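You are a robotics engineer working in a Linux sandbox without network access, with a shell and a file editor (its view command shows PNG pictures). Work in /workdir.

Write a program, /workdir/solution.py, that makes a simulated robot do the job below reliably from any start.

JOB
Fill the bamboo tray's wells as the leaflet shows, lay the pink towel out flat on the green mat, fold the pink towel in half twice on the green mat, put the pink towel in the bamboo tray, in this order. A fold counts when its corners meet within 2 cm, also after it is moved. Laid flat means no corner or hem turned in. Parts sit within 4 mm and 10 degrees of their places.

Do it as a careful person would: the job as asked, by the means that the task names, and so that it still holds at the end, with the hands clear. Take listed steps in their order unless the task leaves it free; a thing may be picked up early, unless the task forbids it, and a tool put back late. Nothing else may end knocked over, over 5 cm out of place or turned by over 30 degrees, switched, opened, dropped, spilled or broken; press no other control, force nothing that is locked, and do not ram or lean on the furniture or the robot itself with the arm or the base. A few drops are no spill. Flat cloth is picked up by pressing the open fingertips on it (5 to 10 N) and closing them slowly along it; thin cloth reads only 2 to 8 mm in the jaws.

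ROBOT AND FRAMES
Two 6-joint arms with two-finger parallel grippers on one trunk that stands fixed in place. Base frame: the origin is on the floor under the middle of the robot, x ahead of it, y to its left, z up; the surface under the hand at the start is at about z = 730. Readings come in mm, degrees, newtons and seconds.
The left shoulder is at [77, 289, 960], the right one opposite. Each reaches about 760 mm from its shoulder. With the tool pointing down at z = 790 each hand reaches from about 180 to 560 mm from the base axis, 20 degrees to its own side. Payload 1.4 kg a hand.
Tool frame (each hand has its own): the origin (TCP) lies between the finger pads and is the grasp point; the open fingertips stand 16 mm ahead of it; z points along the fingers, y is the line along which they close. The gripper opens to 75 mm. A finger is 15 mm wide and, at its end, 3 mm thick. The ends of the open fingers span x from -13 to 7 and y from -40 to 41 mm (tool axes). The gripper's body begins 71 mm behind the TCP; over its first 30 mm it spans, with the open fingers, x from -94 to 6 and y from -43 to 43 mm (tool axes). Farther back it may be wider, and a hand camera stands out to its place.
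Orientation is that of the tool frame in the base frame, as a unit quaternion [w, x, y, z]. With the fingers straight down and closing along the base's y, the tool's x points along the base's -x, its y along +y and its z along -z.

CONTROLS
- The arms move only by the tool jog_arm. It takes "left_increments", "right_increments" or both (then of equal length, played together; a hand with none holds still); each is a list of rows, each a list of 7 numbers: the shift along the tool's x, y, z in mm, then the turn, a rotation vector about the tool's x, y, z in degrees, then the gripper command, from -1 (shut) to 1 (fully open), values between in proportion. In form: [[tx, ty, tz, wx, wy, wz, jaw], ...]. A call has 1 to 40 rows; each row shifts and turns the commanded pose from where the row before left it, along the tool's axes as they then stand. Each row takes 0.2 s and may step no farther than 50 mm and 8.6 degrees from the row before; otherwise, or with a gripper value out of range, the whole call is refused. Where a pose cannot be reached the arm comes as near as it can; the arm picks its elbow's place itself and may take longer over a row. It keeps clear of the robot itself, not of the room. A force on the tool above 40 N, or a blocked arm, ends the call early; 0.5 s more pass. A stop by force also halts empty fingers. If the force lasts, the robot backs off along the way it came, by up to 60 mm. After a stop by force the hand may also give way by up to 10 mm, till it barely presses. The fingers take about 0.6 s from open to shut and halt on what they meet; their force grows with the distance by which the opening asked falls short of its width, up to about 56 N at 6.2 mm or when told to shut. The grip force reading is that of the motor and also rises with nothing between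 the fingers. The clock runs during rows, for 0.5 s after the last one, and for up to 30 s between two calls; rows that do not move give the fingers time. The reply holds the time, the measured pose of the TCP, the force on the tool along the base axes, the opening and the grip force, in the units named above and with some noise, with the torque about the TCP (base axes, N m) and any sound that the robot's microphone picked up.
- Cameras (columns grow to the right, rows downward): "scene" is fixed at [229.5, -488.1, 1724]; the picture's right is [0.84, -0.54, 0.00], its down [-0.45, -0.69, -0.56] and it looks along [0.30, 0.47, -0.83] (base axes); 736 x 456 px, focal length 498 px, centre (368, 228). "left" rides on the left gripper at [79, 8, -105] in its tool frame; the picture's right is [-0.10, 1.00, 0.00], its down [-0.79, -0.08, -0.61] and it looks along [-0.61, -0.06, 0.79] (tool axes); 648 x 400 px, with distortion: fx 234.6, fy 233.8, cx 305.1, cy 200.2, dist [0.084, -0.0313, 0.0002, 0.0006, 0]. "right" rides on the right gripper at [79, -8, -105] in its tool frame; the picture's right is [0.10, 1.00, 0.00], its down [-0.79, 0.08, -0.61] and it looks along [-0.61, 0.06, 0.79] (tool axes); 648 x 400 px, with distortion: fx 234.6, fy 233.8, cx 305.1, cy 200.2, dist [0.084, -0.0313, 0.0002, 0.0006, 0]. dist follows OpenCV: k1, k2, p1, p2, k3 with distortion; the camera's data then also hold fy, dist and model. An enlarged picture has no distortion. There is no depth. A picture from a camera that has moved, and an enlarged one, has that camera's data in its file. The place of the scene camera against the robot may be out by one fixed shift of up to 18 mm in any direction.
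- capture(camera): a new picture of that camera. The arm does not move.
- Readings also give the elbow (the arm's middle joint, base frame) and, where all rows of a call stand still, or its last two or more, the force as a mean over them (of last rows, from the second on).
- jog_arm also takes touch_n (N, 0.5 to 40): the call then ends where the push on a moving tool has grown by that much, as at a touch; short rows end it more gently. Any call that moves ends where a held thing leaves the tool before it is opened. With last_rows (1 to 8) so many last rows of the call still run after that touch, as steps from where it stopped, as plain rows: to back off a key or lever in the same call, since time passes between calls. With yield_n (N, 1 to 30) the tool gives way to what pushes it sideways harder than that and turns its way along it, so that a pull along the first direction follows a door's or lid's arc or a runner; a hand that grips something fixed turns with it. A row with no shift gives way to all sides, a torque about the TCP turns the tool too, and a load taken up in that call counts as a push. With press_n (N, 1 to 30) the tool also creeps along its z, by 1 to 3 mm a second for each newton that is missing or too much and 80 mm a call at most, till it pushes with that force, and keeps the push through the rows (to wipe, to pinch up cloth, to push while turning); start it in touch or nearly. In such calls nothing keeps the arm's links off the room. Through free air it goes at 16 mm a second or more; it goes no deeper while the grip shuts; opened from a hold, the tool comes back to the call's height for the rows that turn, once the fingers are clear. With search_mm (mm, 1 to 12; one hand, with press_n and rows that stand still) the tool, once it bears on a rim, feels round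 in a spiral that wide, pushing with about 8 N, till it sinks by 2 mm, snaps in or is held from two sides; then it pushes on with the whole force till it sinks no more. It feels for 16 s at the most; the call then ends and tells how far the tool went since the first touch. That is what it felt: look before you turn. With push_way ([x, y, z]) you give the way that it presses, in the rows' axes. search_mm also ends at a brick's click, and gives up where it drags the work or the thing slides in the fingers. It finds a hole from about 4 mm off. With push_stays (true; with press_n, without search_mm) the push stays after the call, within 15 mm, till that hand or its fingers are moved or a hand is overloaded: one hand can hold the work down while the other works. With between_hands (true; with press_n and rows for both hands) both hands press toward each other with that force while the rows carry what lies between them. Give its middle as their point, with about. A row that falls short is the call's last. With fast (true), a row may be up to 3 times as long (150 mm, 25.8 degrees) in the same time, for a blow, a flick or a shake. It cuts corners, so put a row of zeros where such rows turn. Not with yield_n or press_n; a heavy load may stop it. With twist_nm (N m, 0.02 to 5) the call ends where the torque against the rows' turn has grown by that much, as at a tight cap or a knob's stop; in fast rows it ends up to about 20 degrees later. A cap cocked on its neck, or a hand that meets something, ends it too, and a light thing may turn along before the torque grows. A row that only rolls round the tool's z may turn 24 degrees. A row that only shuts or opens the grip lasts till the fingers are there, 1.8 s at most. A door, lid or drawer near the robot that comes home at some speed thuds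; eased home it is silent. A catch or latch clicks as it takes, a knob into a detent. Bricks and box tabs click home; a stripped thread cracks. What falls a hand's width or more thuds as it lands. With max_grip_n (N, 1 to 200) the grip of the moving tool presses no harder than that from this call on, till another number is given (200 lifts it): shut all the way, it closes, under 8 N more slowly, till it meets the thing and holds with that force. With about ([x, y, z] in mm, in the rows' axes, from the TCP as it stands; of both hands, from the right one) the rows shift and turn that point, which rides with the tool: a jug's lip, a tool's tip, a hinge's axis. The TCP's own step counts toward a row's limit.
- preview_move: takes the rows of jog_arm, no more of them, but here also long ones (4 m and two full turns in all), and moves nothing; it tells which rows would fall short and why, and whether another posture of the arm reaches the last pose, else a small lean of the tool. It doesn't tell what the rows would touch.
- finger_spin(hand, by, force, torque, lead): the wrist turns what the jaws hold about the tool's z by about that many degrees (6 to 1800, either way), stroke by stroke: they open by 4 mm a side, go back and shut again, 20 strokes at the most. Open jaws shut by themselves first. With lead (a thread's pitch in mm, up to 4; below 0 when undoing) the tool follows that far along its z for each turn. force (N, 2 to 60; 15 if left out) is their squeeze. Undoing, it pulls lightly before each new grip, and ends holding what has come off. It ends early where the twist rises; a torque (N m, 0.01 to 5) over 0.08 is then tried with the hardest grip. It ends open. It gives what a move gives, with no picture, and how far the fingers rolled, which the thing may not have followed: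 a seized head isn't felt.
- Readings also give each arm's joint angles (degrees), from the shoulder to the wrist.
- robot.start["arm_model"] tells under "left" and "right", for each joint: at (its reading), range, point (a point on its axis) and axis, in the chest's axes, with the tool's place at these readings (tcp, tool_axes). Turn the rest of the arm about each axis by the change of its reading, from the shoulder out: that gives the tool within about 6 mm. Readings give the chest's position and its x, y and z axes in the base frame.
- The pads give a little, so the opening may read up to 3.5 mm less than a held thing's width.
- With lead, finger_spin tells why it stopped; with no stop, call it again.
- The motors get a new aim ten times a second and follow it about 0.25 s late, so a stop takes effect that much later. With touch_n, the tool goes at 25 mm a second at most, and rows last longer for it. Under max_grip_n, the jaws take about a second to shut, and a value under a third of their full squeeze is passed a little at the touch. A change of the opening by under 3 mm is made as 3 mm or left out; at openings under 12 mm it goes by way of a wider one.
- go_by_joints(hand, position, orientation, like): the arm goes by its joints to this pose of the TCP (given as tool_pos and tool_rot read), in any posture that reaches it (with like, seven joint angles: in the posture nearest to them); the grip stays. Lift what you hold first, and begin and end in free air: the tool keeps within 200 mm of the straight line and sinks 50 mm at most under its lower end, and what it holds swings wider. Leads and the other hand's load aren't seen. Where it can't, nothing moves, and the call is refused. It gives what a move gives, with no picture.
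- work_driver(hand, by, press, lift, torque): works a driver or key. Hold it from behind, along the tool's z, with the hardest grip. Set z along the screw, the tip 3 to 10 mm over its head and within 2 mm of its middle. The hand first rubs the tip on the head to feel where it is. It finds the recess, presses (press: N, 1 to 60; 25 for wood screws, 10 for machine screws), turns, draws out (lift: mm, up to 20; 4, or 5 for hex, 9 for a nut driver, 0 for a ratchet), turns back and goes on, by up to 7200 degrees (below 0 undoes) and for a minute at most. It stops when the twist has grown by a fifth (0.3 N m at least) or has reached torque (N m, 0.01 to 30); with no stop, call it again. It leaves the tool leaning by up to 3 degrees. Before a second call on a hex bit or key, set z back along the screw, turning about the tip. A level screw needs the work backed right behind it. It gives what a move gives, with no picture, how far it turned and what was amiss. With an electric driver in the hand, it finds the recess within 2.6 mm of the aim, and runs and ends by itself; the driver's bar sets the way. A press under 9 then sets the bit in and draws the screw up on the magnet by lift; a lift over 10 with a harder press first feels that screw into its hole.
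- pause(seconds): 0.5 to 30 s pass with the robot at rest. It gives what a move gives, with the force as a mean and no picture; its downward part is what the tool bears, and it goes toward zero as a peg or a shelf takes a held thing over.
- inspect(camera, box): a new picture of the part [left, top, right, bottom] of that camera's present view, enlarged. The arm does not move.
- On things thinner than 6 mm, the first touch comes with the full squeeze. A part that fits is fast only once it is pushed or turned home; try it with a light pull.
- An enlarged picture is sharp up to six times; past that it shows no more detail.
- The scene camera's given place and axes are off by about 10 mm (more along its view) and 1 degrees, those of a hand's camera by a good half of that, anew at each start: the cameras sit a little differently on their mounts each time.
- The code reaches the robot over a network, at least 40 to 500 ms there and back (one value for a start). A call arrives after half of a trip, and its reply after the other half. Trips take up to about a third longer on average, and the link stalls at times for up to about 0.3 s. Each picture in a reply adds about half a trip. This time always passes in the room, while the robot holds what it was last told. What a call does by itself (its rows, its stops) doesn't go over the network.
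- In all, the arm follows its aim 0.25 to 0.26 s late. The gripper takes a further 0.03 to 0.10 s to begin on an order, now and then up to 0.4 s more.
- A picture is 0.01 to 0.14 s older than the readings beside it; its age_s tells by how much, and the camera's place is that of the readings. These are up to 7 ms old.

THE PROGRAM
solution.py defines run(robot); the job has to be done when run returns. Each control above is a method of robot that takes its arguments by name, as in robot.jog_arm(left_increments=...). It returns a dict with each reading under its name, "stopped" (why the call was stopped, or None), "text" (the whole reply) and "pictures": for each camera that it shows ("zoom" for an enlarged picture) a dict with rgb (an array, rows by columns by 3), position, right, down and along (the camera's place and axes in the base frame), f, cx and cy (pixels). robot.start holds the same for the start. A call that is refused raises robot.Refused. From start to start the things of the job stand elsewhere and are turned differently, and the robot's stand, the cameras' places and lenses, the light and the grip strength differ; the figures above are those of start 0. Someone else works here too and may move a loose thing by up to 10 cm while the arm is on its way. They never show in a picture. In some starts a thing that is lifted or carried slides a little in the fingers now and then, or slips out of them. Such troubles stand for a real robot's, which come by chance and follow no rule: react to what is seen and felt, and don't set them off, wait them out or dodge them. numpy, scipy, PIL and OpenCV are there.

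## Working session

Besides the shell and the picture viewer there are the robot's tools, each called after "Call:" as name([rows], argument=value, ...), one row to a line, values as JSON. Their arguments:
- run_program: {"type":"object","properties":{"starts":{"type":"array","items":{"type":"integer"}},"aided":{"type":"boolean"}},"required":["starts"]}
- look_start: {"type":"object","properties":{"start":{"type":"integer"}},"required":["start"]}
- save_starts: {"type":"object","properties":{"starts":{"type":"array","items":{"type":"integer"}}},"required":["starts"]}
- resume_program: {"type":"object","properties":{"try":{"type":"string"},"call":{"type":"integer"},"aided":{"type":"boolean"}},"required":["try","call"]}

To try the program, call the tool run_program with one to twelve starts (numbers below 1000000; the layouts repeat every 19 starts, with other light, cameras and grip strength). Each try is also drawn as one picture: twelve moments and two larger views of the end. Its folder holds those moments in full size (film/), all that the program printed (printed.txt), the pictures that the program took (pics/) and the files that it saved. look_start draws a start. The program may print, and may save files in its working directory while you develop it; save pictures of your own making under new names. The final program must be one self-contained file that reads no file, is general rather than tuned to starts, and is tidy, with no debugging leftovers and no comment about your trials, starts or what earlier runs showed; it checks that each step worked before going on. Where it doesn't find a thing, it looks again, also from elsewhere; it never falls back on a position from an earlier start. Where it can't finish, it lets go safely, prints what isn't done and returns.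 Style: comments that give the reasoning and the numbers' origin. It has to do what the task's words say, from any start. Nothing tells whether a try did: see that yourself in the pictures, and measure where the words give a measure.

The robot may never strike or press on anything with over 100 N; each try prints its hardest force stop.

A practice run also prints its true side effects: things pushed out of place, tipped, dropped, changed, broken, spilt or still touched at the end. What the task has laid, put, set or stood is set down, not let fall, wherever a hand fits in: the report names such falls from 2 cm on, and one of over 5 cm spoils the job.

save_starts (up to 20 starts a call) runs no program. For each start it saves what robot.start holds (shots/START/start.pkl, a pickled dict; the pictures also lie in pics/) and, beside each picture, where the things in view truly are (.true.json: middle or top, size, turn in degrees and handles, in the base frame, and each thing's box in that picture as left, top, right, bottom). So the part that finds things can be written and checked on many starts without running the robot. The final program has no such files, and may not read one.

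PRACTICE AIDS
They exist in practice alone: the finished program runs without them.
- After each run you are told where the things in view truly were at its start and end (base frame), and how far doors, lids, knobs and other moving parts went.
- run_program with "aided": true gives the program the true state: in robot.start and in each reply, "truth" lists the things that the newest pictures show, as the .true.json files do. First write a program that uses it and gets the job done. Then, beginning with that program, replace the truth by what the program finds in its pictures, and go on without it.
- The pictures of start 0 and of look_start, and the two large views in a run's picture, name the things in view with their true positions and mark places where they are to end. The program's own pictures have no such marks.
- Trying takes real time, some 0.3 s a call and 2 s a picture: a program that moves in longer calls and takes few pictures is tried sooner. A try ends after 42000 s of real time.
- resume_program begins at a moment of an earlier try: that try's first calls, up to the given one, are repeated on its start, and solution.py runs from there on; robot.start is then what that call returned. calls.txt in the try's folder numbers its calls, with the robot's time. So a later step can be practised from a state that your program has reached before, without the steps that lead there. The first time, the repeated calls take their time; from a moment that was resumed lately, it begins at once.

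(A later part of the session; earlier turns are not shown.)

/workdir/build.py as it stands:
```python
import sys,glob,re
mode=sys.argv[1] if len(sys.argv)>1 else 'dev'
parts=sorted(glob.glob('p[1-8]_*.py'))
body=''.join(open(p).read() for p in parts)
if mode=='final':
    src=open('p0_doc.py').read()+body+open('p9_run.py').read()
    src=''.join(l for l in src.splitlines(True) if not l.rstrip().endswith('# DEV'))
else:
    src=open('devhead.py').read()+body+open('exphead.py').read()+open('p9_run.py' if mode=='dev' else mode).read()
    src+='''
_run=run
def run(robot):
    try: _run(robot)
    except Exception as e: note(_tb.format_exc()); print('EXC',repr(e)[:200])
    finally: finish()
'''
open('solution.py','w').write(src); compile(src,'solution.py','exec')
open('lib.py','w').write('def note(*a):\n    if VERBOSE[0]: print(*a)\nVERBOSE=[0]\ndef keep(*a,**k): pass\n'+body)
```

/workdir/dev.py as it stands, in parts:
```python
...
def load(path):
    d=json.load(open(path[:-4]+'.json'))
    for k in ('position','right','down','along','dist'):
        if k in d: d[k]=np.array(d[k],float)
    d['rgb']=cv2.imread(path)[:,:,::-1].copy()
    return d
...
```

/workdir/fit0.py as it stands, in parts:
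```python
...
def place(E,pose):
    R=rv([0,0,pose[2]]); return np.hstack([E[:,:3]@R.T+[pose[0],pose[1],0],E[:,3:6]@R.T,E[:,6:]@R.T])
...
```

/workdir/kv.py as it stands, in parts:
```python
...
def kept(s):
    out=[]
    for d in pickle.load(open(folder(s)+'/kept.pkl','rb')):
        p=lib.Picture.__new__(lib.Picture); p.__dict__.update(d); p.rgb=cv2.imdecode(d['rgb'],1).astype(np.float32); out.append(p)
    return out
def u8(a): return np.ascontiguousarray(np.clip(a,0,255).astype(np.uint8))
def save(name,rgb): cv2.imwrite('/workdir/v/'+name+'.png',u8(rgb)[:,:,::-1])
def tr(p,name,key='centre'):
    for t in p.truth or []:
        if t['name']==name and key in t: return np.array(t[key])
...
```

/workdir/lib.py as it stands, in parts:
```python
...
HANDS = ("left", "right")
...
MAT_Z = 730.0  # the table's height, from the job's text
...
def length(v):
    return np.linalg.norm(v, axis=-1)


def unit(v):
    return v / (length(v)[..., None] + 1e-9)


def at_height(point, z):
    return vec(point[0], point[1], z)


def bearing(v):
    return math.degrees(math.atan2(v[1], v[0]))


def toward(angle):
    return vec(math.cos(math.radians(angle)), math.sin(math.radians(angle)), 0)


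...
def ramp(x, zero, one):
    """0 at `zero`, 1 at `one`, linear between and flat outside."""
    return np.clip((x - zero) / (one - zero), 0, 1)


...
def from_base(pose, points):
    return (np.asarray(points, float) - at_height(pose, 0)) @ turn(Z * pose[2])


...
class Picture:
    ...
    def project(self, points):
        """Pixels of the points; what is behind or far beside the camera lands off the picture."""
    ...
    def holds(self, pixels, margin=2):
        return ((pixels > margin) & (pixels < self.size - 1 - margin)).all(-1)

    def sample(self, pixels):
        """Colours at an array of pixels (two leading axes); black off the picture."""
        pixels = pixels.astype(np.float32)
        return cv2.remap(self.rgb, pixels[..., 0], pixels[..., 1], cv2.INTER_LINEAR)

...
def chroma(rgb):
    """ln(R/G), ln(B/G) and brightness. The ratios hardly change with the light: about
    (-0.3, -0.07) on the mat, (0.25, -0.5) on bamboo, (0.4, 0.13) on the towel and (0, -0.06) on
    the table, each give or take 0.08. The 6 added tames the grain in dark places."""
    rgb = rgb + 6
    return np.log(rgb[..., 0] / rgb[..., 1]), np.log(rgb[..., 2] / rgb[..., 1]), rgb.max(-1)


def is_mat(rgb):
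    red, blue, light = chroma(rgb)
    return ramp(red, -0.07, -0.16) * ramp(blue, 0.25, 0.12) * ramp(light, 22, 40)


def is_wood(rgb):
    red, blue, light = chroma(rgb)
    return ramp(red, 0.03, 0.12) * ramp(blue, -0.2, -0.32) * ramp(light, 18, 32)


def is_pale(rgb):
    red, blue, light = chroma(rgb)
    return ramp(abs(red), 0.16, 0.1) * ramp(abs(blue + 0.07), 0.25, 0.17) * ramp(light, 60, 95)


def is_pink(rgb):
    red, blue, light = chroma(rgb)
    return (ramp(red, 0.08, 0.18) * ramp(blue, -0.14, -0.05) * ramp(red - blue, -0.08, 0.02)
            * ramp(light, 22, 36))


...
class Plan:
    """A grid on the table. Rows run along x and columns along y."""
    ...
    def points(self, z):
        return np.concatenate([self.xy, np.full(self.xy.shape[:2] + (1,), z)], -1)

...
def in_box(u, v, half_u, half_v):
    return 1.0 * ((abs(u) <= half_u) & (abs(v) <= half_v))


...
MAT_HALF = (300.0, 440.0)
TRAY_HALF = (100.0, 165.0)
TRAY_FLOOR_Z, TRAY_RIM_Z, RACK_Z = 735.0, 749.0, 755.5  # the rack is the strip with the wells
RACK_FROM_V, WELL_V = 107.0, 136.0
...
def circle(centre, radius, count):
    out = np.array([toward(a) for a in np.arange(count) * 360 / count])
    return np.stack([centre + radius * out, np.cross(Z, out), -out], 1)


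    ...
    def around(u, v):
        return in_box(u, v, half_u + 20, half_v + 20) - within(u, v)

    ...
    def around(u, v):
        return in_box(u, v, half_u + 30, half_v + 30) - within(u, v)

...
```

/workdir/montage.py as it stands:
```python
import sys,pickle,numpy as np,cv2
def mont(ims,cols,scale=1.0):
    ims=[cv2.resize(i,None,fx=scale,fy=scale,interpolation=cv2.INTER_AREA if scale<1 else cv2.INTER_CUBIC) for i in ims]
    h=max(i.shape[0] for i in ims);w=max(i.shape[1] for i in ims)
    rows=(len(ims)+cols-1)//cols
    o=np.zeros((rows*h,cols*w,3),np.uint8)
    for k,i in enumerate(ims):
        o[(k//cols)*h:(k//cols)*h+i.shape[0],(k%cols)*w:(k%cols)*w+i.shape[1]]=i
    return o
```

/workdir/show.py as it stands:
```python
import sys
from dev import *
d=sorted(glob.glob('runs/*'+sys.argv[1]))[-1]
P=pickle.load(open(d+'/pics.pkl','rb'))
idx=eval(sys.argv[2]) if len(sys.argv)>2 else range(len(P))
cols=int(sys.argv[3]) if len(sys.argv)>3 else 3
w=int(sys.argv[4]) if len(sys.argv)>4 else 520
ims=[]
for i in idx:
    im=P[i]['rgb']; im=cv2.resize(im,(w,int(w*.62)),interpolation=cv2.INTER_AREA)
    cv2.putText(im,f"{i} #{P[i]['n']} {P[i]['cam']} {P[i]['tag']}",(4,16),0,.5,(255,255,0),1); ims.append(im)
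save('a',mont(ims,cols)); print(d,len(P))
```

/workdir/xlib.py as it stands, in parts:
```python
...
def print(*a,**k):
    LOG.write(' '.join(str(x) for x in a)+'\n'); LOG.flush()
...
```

View /workdir/v/a.png

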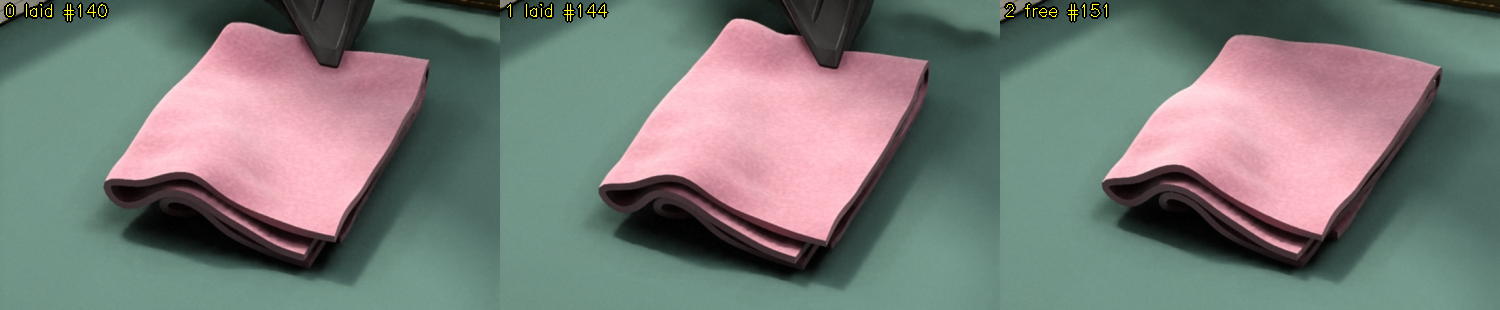

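```bash
cd /workdir && python3 show.py 006_start13 "range(8,len(P))" 4 480
```

```text
runs/006_start13 21
```

View /workdir/v/a.png

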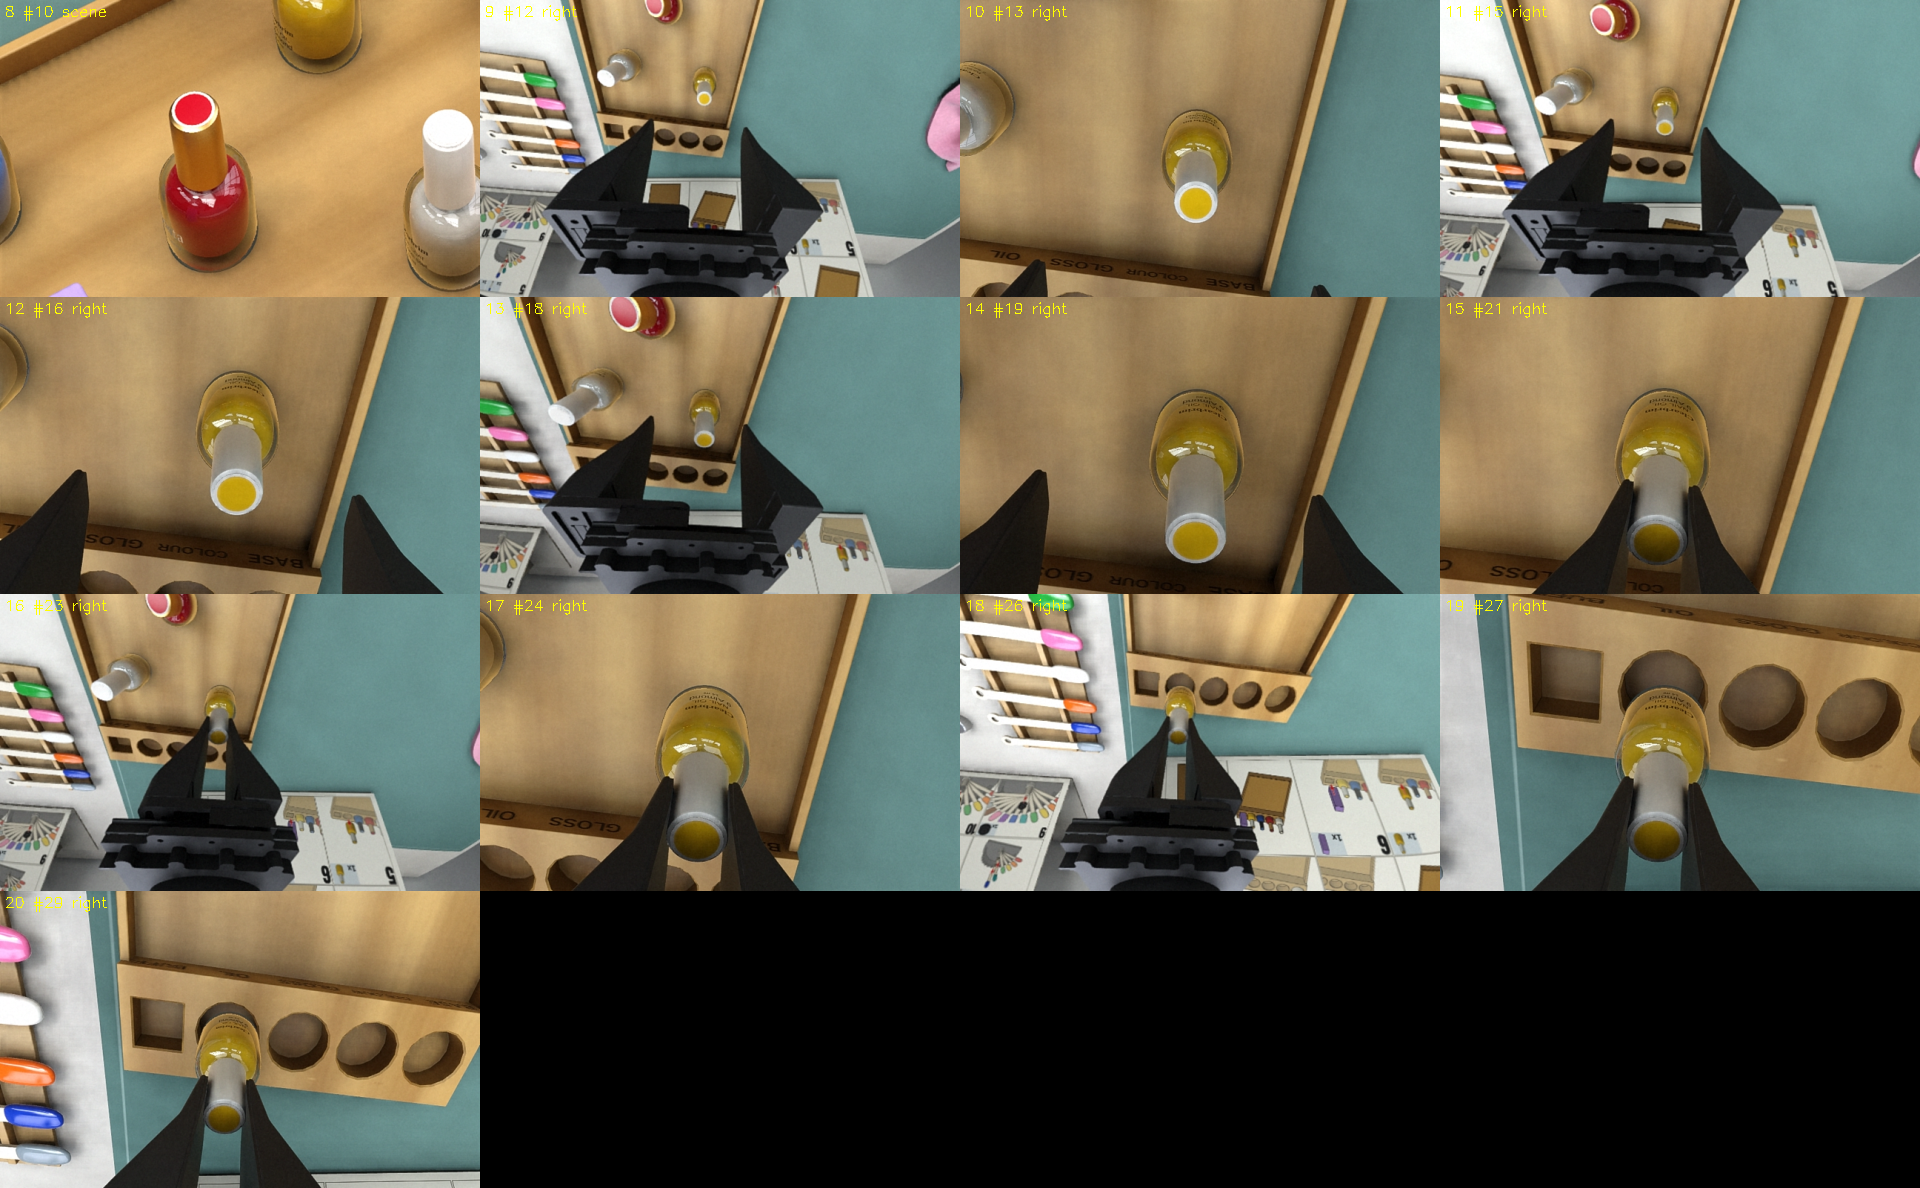

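```bash
cd /workdir && cat > t15.py <<'E'
from kv import *
from lib import *
np.set_printoptions(suppress=True,precision=2,linewidth=200)
names=['base coat bottle','colour coat bottle','gloss coat bottle','nail oil bottle','sanding block']
rows=[]
for r in ['007_start1','007_start22','007_start24','007_start28','007_start6','007_start8','008_start12','011_start0','011_start16','011_start9']:
    K=[p for p in kept(r) if p.tag=='survey']
    if not K: print(r,'none'); continue
    row=[]
    for n in names:
        best=None
        for p in K:
            c=tr(p,n)
            if c is None: continue
            g=at_height(p.state[39:42],0)-at_height(tr(p,'bamboo tray'),0)
            top=at_height(c+g,809); px=p.project(top)
            if not p.holds(px,25) or p.sample(px[None,None]).max()<1: continue
            d=length(top-p.place)
            if best is None or d<best[0]: best=(d,p,px,top)
        if best is None: row.append(np.zeros((150,150,3),np.uint8)); continue
        d,p,px,top=best
        col=p.sample(px[None,None])[0,0]; a,b,l=chroma(col); 
        im=cv2.getRectSubPix(p.rgb,(60,60),tuple(map(float,px))); im=u8(cv2.resize(im,(150,150),interpolation=cv2.INTER_CUBIC)); cv2.circle(im,(75,75),2,(0,255,0),-1)
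        row.append(im); print(r,n[:6],int(d),col.round(),'%.2f %.2f'%(a,b)) if r in('007_start1','007_start24','007_start8','011_start9') else 0
    rows+=row
save('a',mont(rows,10))
E
python3 t15.py
```

```text
007_start1 base c 260 [251. 246. 235.] 0.02 -0.05
007_start1 colour 258 [248.  15.  37.] 2.50 0.73
007_start1 gloss  262 [114. 173. 250.] -0.40 0.36
007_start1 nail o 308 [252. 223.  57.] 0.12 -1.30
007_start1 sandin 267 [250. 203. 255.] 0.21 0.22
007_start24 base c 282 [255. 254. 254.] 0.00 -0.00
007_start24 colour 312 [224.  86.  82.] 0.92 -0.04
007_start24 gloss  357 [111. 141. 187.] -0.23 0.27
007_start24 nail o 356 [31. 31. 28.] 0.01 -0.08
007_start24 sandin 288 [169. 134. 188.] 0.22 0.33
007_start8 base c 303 [255. 255. 255.] 0.00 0.00
007_start8 colour 368 [196.  42.  49.] 1.43 0.14
007_start8 gloss  438 [17. 19. 19.] -0.08 -0.01
007_start8 nail o 348 [250. 249.  86.] 0.00 -1.03
007_start8 sandin 390 [207. 189. 254.] 0.09 0.29
011_start9 base c 260 [251. 254. 252.] -0.01 -0.01
011_start9 colour 222 [254. 125. 135.] 0.69 0.07
011_start9 gloss  212 [120. 178. 246.] -0.38 0.31
011_start9 nail o 261 [252. 255. 181.] -0.01 -0.33
011_start9 sandin 273 [234. 209. 255.] 0.11 0.19
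```

View /workdir/v/a.png

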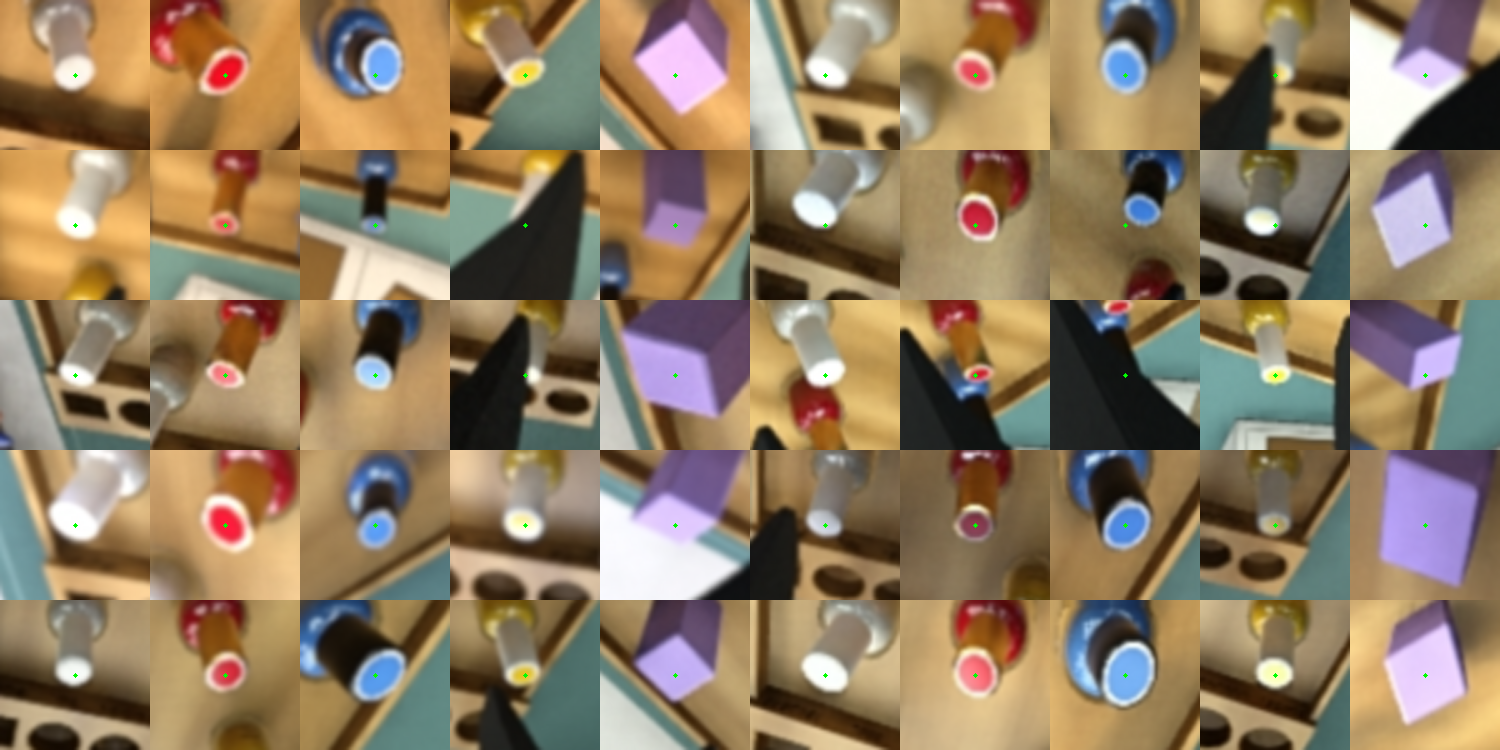

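```bash
cd /workdir && python3 - <<'E'
import pickle,cv2,numpy as np
from montage import mont
P=pickle.load(open('runs/006_start13/pics.pkl','rb'))
ims=[]
for i in (8,14,15,19):
    im=P[i]['rgb']; print(im.shape,P[i]['f'])
    h,w=im.shape[:2]; ims.append(cv2.resize(im[:,int(w*.28):int(w*.72)],None,fx=1.6*400/h,fy=1.6*400/h,interpolation=cv2.INTER_CUBIC))
cv2.imwrite('v/a.png',mont(ims,4)[:,:,::-1])
E
```

```text
(456, 736, 3) 3889.0
(398, 648, 3) 695.9
(398, 648, 3) 695.9
(398, 648, 3) 695.9
```

View /workdir/v/a.png

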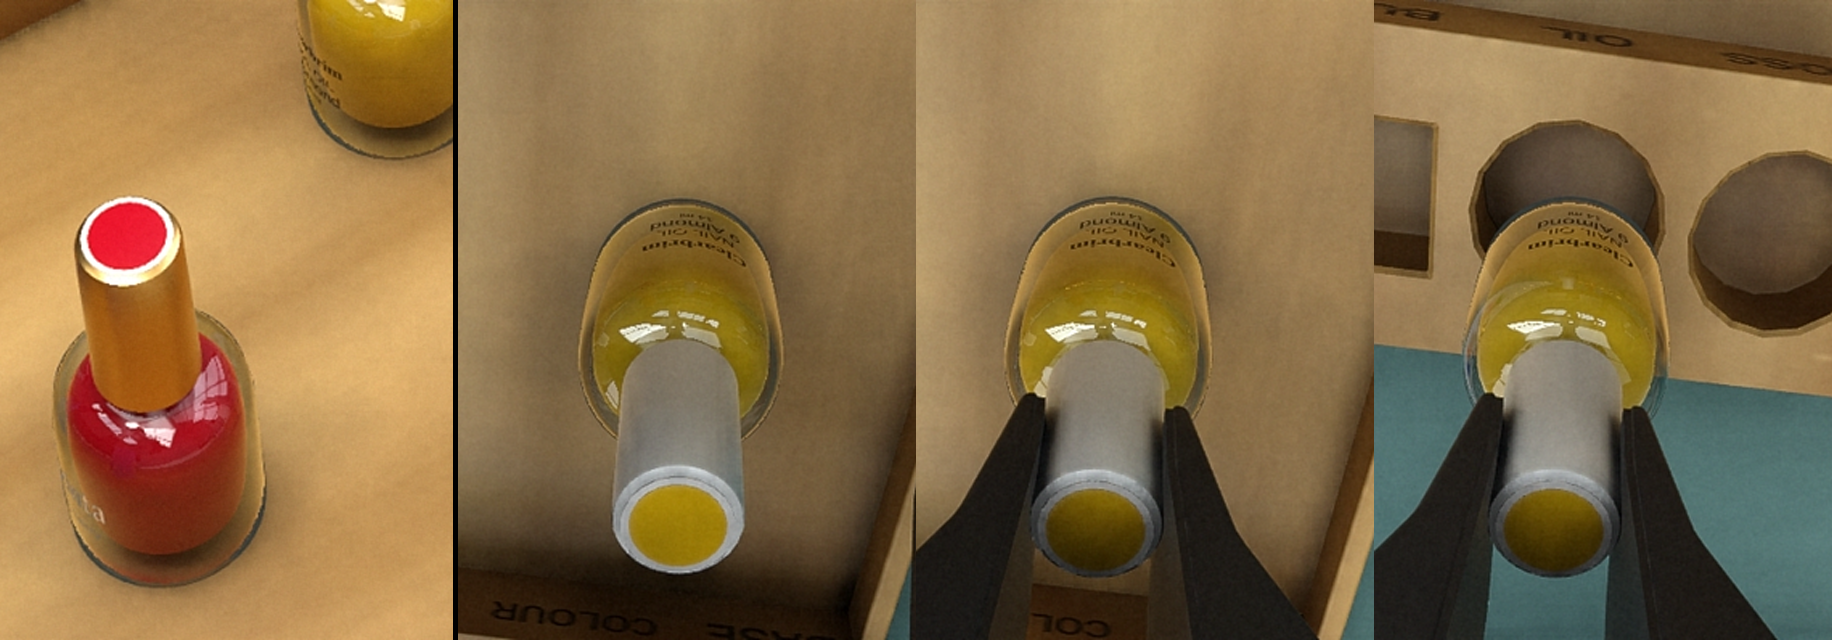

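```bash
cd /workdir && cat > t16.py <<'E'
from kv import *
from lib import *
np.set_printoptions(suppress=True,precision=2,linewidth=200)
names=['base coat bottle','colour coat bottle','gloss coat bottle','nail oil bottle','sanding block']
import glob
S={n:[] for n in names+['wood']}
for r in sorted(glob.glob('runs/00[78]_*')+glob.glob('runs/011_*')):
    K=[p for p in kept(r[5:]) if p.tag=='survey']
    for n in names:
        cols=[]
        for p in K:
            c=tr(p,n)
            if c is None: continue
            g=at_height(p.state[39:42],0)-at_height(tr(p,'bamboo tray'),0)
            q=at_height(c+g,756); way=unit(at_height(q-p.place,0)); side=np.cross(Z,way)
            if length(q-p.place)>420: continue
            px=p.project(np.array([q-5*way+k*side for k in(-5,0,5)]))
            if not p.holds(px,10).all(): continue
            col=p.sample(px[None])[0]
            if col.max(-1).min()<35: continue
            cols+=list(col)
        if cols:
            a,b,l=chroma(np.array(cols)); S[n].append((np.median(a),np.median(b),np.median(l)))
for n in names: print(n); print(np.array(S[n]).T)
E
python3 t16.py
```

```text
base coat bottle
[[  0.21   0.05   0.08   0.08   0.14   0.04   0.07  -0.     0.11   0.09   0.07   0.11   0.09   0.1    0.07]
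 [ -0.21  -0.14  -0.14  -0.2   -0.25  -0.16  -0.04  -0.03  -0.11  -0.15  -0.05  -0.12  -0.18  -0.15  -0.12]
 [125.23 174.55 179.49 128.17 123.95 139.91 190.03 174.62 184.8   93.69 181.76 182.19 109.78 212.11 135.23]]
colour coat bottle
[[  1.27   1.41   1.19   0.89   1.27   1.21   1.1    1.1    1.36   1.3    1.06   1.31   1.22   1.47   1.32]
 [  0.01   0.01  -0.29  -0.18  -0.26  -0.27   0.12   0.11   0.06  -0.05   0.13   0.04  -0.02   0.05   0.06]
 [122.07 135.43 130.7   93.12 107.37 133.19 149.43 121.47 145.53  87.52 139.15 139.33  96.49 160.08  96.1 ]]
gloss coat bottle
[[ -0.18  -0.35  -0.07   0.04  -0.35  -0.36  -0.29  -0.37  -0.39  -0.35  -0.39  -0.33  -0.35  -0.4 ]
 [  0.29   0.3    0.2   -0.09   0.37   0.41   0.33   0.37   0.47   0.39   0.37   0.33   0.34   0.37]
 [142.28 173.59  95.76  81.47 103.81 137.51 151.8  151.1   84.94 144.93 144.91 106.09 141.81 103.5 ]]
nail oil bottle
[[  0.4    0.23   0.32   0.27   0.34   0.27   0.25   0.23   0.31   0.31   0.26   0.31   0.3    0.33   0.33]
 [ -1.49  -1.49  -1.7   -1.35  -1.65  -1.6   -1.11  -1.3   -1.54  -1.53  -1.21  -1.5   -1.37  -1.71  -1.44]
 [134.03 144.62 196.52  92.12 118.83 149.18 138.72 137.26 165.41 100.32 137.11 159.34 111.85 143.34 114.48]]
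sanding block
[[  0.4    0.3    0.16   0.29   0.26   0.29   0.36   0.29   0.26   0.37   0.27   0.42   0.31]
 [  0.26   0.32   0.44   0.34   0.44   0.38   0.24   0.39   0.44   0.25   0.31   0.26   0.29]
 [106.19  97.55 114.58  98.01 120.46 102.91 120.94  85.3  119.77 120.5   97.44 103.75 103.44]]
```

```bash
cd /workdir && cat > t17.py <<'E'
from kv import *
from lib import *
np.set_printoptions(suppress=True,precision=2,linewidth=200)
import glob
out=[]
for r in sorted(glob.glob('runs/00[78]_*')+glob.glob('runs/011_*')):
  for h in HANDS:
    K=[p for p in kept(r[5:]) if p.tag=='survey' and p.hand==h]
    if not K: continue
    rgb=np.concatenate([p.rgb[:250,100:550].reshape(-1,3) for p in K]); a,b,l=chroma(rgb); ok=(l<240)&(l>60)
    row=[]
    for m in (is_mat(rgb)>.9,is_wood(rgb)>.9,is_pink(rgb)>.9,is_pale(rgb)>.9):
        m=m&ok; row+=[np.median(a[m]),np.median(b[m])] if m.sum()>300 else [np.nan]*2
    out.append(row)
out=np.array(out); print(np.nanmean(out,0)); print(np.nanstd(out,0)); d=out-np.tile(out[:,:2],4); print(np.nanstd(d,0)); print(np.nanmin(out,0),np.nanmax(out,0))
E
python3 t17.py
```

```text
[-0.3  -0.04  0.23 -0.48  0.39  0.14  0.01 -0.04]
[0.04 0.03 0.05 0.09 0.04 0.03 0.04 0.03]
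[0.   0.   0.04 0.08 0.04 0.02 0.02 0.02]
[-0.41 -0.11  0.13 -0.63  0.32  0.07 -0.06 -0.09] [-0.23  0.01  0.31 -0.34  0.48  0.19  0.07  0.01]
```

```bash
cd /workdir && cat > p4_parts.py <<'E'


# ---------------------------------------------------------------------------------------------
# Seeing the parts. They are known by their bodies' colours, since glare can bleach their tops.
# ---------------------------------------------------------------------------------------------

def is_milky(rgb):
    red, blue, light = chroma(rgb)
    return ramp(red, -0.12, -0.05) * ramp(abs(blue + 0.08), 0.26, 0.16) * ramp(
        red, 0.28, 0.2) * ramp(light, 45, 70)


def is_red(rgb):
    red, blue, _ = chroma(rgb)
    return ramp(red, 0.6, 0.85) * ramp(blue, -0.55, -0.35)


def is_blue(rgb):
    red, blue, light = chroma(rgb)
    return ramp(red, 0.0, -0.1) * ramp(blue, 0.12, 0.22) * ramp(light, 30, 50)


def is_yellow(rgb):
    red, blue, _ = chroma(rgb)
    return ramp(red, 0.58, 0.45) * ramp(blue, -0.8, -1.05)


def is_purple(rgb):
    red, blue, light = chroma(rgb)
    return (ramp(red, -0.02, 0.05) * ramp(blue, 0.1, 0.17) * ramp(blue - 0.45 * red, 0.02, 0.08)
            * ramp(light, 30, 50))


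# In the leaflet's order, which is also that of the wells. `levels` are two heights above the
# foot at which the part has its colour, and `width` is what the jaws read when they hold it.
Part = collections.namedtuple("Part", "name colour levels width square")
PARTS = (Part("base coat", is_milky, (19, 64), 15.5, False),
         Part("colour coat", is_red, (15, 27), 15.5, False),
         Part("gloss coat", is_blue, (15, 27), 15.5, False),
         Part("nail oil", is_yellow, (15, 27), 15.5, False),
         Part("sanding block", is_purple, (10, 66), 24.5, True))
PART_HEIGHT, BLOCK_HALF = 74.5, 12.5


def ground_at(tray, point):
    """The height of what a part would stand on here: the mat, the tray's floor or a well's."""
    u, v, _ = from_base(tray, point)
    if abs(u) > TRAY_HALF[0] or abs(v) > TRAY_HALF[1]:
        return MAT_Z
    return WELL_FLOOR_Z if v > RACK_FROM_V else TRAY_FLOOR_Z


def spot_part(calibration, pictures, part, around, radius):
    """Roughly where the part's foot is, within `radius` of a place, and how well that fits, up to
    1: its colour on the axis at two heights, and not in a ring around the lower one."""
    plan = Plan(around[:2] - radius - 30, around[:2] + radius + 30, 2)
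    offsets = np.hypot(*np.mgrid[-12:13, -12:13]) * plan.cell
    core, ring = (np.float32(shape / shape.sum()) for shape in (offsets <= 10.5, abs(offsets - 22) < 2))
    total, views = 0, 0
    for picture in pictures:
        low, high = (plan.view(picture, TRAY_FLOOR_Z + level) for level in part.levels)
        seen = cv2.filter2D(np.float32(np.minimum(low.max(-1), high.max(-1)) > 0), -1, core)
        seen *= length(plan.xy - picture.place[:2]) < 1.3 * (picture.place[2] - MAT_Z)
        own = [part.colour(view).astype(np.float32) for view in (low, high)]
        if part.colour is is_milky:  # the nail oil's cap is white too
            own[0] -= is_yellow(low)
        inside = np.minimum(*(cv2.filter2D(layer, -1, core) for layer in own))
        total = total + seen * (inside - 1.5 * cv2.filter2D(np.maximum(own[0], 0), -1, ring))
        views = views + seen
    u, v, _ = from_base(calibration.mat, plan.points(0)).transpose(2, 0, 1)
    score = (total / (views + 0.2) * in_box(u, v, MAT_HALF[0] - 20, MAT_HALF[1] - 20)
             * (length(plan.xy - around[:2]) <= radius))
    score = cv2.GaussianBlur(score, (0, 0), 1.0)
    cell = np.unravel_index(score.argmax(), score.shape)
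    foot = at_height(plan.xy[cell], 0)
    return at_height(foot, ground_at(calibration.tray, foot)), score[cell]


def fit_top(picture, part, guess, reach, yaws=(0,)):
    """The middle and turn of a part's top in an enlarged picture, within `reach` of a guess at the
    right height, and its outline's contrast. The outline goes where the colour steps across every
    piece of it; the root of each step is taken so that no single strong edge can win."""
    away = bearing(guess - picture.place)
    best = (guess, yaws[0], 0.0)
    for step, span in ((0.8, reach), (0.15, 0.9)):
        plan = Plan(best[0][:2] - span - 24, best[0][:2] + span + 24, step / 2)
        view = cv2.GaussianBlur(plan.view(picture, guess[2]), (0, 0), max(0.25 / plan.cell, 1.2))
        view = np.log(view + 25)  # steps count alike in light and in shadow
        shifts = np.arange(-span, span + 0.01, step)
        middles = best[0][:2] + np.stack(np.meshgrid(shifts, shifts), -1).reshape(-1, 1, 2)
        best = (*best[:2], -1.0)
        for yaw, radius in itertools.product(yaws, [BLOCK_HALF] if part.square
                                             else np.arange(5.6, 8.3, max(step / 2, 0.2))):
            if part.square:
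                out = np.repeat([toward(yaw + 90 * k) for k in range(4)], 10, 0)
                rim = radius * out + np.cross(Z, out) * np.tile(np.linspace(-10, 10, 10), 4)[:, None]
            else:  # on the near side the cap's lower end would pass for its top
                out = np.array([toward(away + a) for a in np.linspace(-125, 125, 40)])
                rim = radius * out
            cells = [((middles + (rim + side * step * out)[:, :2] - plan.low) / plan.cell)
                     .astype(np.float32) for side in (0.75, -0.75)]
            outer, inner = (cv2.remap(view, c[..., 1], c[..., 0], cv2.INTER_LINEAR) for c in cells)
            score = np.sqrt(length((outer - inner).reshape(-1, 8, 5, 3).mean(2))).mean(1)
            if score.max() > best[2]:
                best = (at_height(middles[score.argmax(), 0], guess[2]), yaw, score.max())
        if step > 0.5:
            contrast = best[2]
            yaws = best[1] + np.arange(-3, 3.1, 0.5) if part.square else yaws
    return best[0], best[1], contrast
E
sed -i 's/^TRAY_FLOOR_Z, TRAY_RIM_Z, RACK_Z = 735.0, 749.0, 755.5  # the rack is the strip with the wells/TRAY_FLOOR_Z, TRAY_RIM_Z, RACK_Z = 735.0, 749.0, 755.5  # the rack is the strip with the wells\nWELL_FLOOR_Z = 740.0/' p2_see.py
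python3 build.py exp.py && cat > t18.py <<'E'
from kv import *
from lib import *
np.set_printoptions(suppress=True,precision=1,linewidth=200)
names=['base coat bottle','colour coat bottle','gloss coat bottle','nail oil bottle','sanding block']
import glob,time
class C: pass
for r in sorted(glob.glob('runs/00[78]_*')+glob.glob('runs/011_*')):
    K=[p for p in kept(r[5:]) if p.tag=='survey']
    if not K: continue
    c=C(); c.mat=K[0].state[36:39]; c.tray=K[0].state[39:42]; p=K[0]
    g=at_height(c.tray,0)-at_height(tr(p,'bamboo tray'),0); s=''; t=time.time()
    for n,part in zip(names,PARTS):
        T=tr(p,n)
        f,sc=spot_part(c,K,part,at_height(c.tray,0),260)
        s+=f' | {(f-T-g)[:2] if T is not None else None} {sc:.2f}'
    print(r[5:],s,round(time.time()-t,1))
E
python3 t18.py
```

```text
007_start1  | [3. 2.] 0.56 | [-2.  0.] 0.27 | [1. 2.] 0.31 | [-6.  0.] 0.44 | [2. 2.] 0.34 2.8
007_start22  | [ 5. -0.] 0.44 | [-2.  2.] 0.29 | [-3.  2.] 0.47 | [-8.  6.] 0.47 | [-2.  4.] 0.49 2.8
007_start24  | [ 5. -1.] 0.54 | [0. 0.] 0.35 | [8. 1.] 0.53 | [-11.   2.] 0.38 | [0. 0.] 0.61 2.6
007_start28  | [139. 126.] 0.30 | [182.  28.] 0.00 | [5. 8.] 0.24 | [ 0. -6.] 0.25 | [ 10. 102.] 0.00 2.5
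007_start6  | [ 13. 300.] 0.09 | [0. 2.] 0.34 | [1. 0.] 0.41 | [-8.  4.] 0.53 | [-4.  2.] 0.38 2.3
007_start8  | [3. 3.] 0.43 | [-2.  2.] 0.26 | [4. 8.] 0.27 | [-10.   2.] 0.52 | [-7. -0.] 0.50 2.1
008_start12  | [219.  76.] 0.18 | [-4.  3.] 0.36 | [-3.  2.] 0.51 | [-8.  2.] 0.47 | [-2.  4.] 0.54 2.3
008_start13  | [ 1. -2.] 0.35 | [-2.  2.] 0.30 | [3. 0.] 0.41 | [-8. -2.] 0.45 | [0. 2.] 0.55 2.3
008_start15  | [ 3. -2.] 0.44 | [-2.  0.] 0.36 | [-3.  0.] 0.43 | [-8.  2.] 0.52 | [-4. -2.] 0.40 2.6
011_start0  | [ 5. -2.] 0.47 | [-2.  0.] 0.38 | [-1.  0.] 0.50 | [-8. -2.] 0.55 | [0. 0.] 0.47 2.7
011_start12  | [-87. -42.] 0.13 | [-4.  3.] 0.36 | [-3.  2.] 0.51 | [-8.  2.] 0.48 | [-2.  4.] 0.54 2.5
011_start15  | [ 3. -2.] 0.45 | [-2.  0.] 0.36 | [-3.  0.] 0.44 | [-8.  2.] 0.51 | [-2. -2.] 0.47 2.2
011_start16  | [187. 180.] 0.29 | [-2. -0.] 0.34 | [ 1. -0.] 0.43 | [-6. -0.] 0.46 | [ 2. -0.] 0.49 2.2
011_start2  | [ 1. -4.] 0.45 | [-2.  0.] 0.37 | [-1.  4.] 0.39 | [-6.  2.] 0.55 | [-6. -4.] 0.36 2.6
011_start9  | [127. 142.] 0.21 | [-2.  0.] 0.35 | [-1.  2.] 0.42 | [-8.  0.] 0.53 | [0. 2.] 0.55 2.5
```

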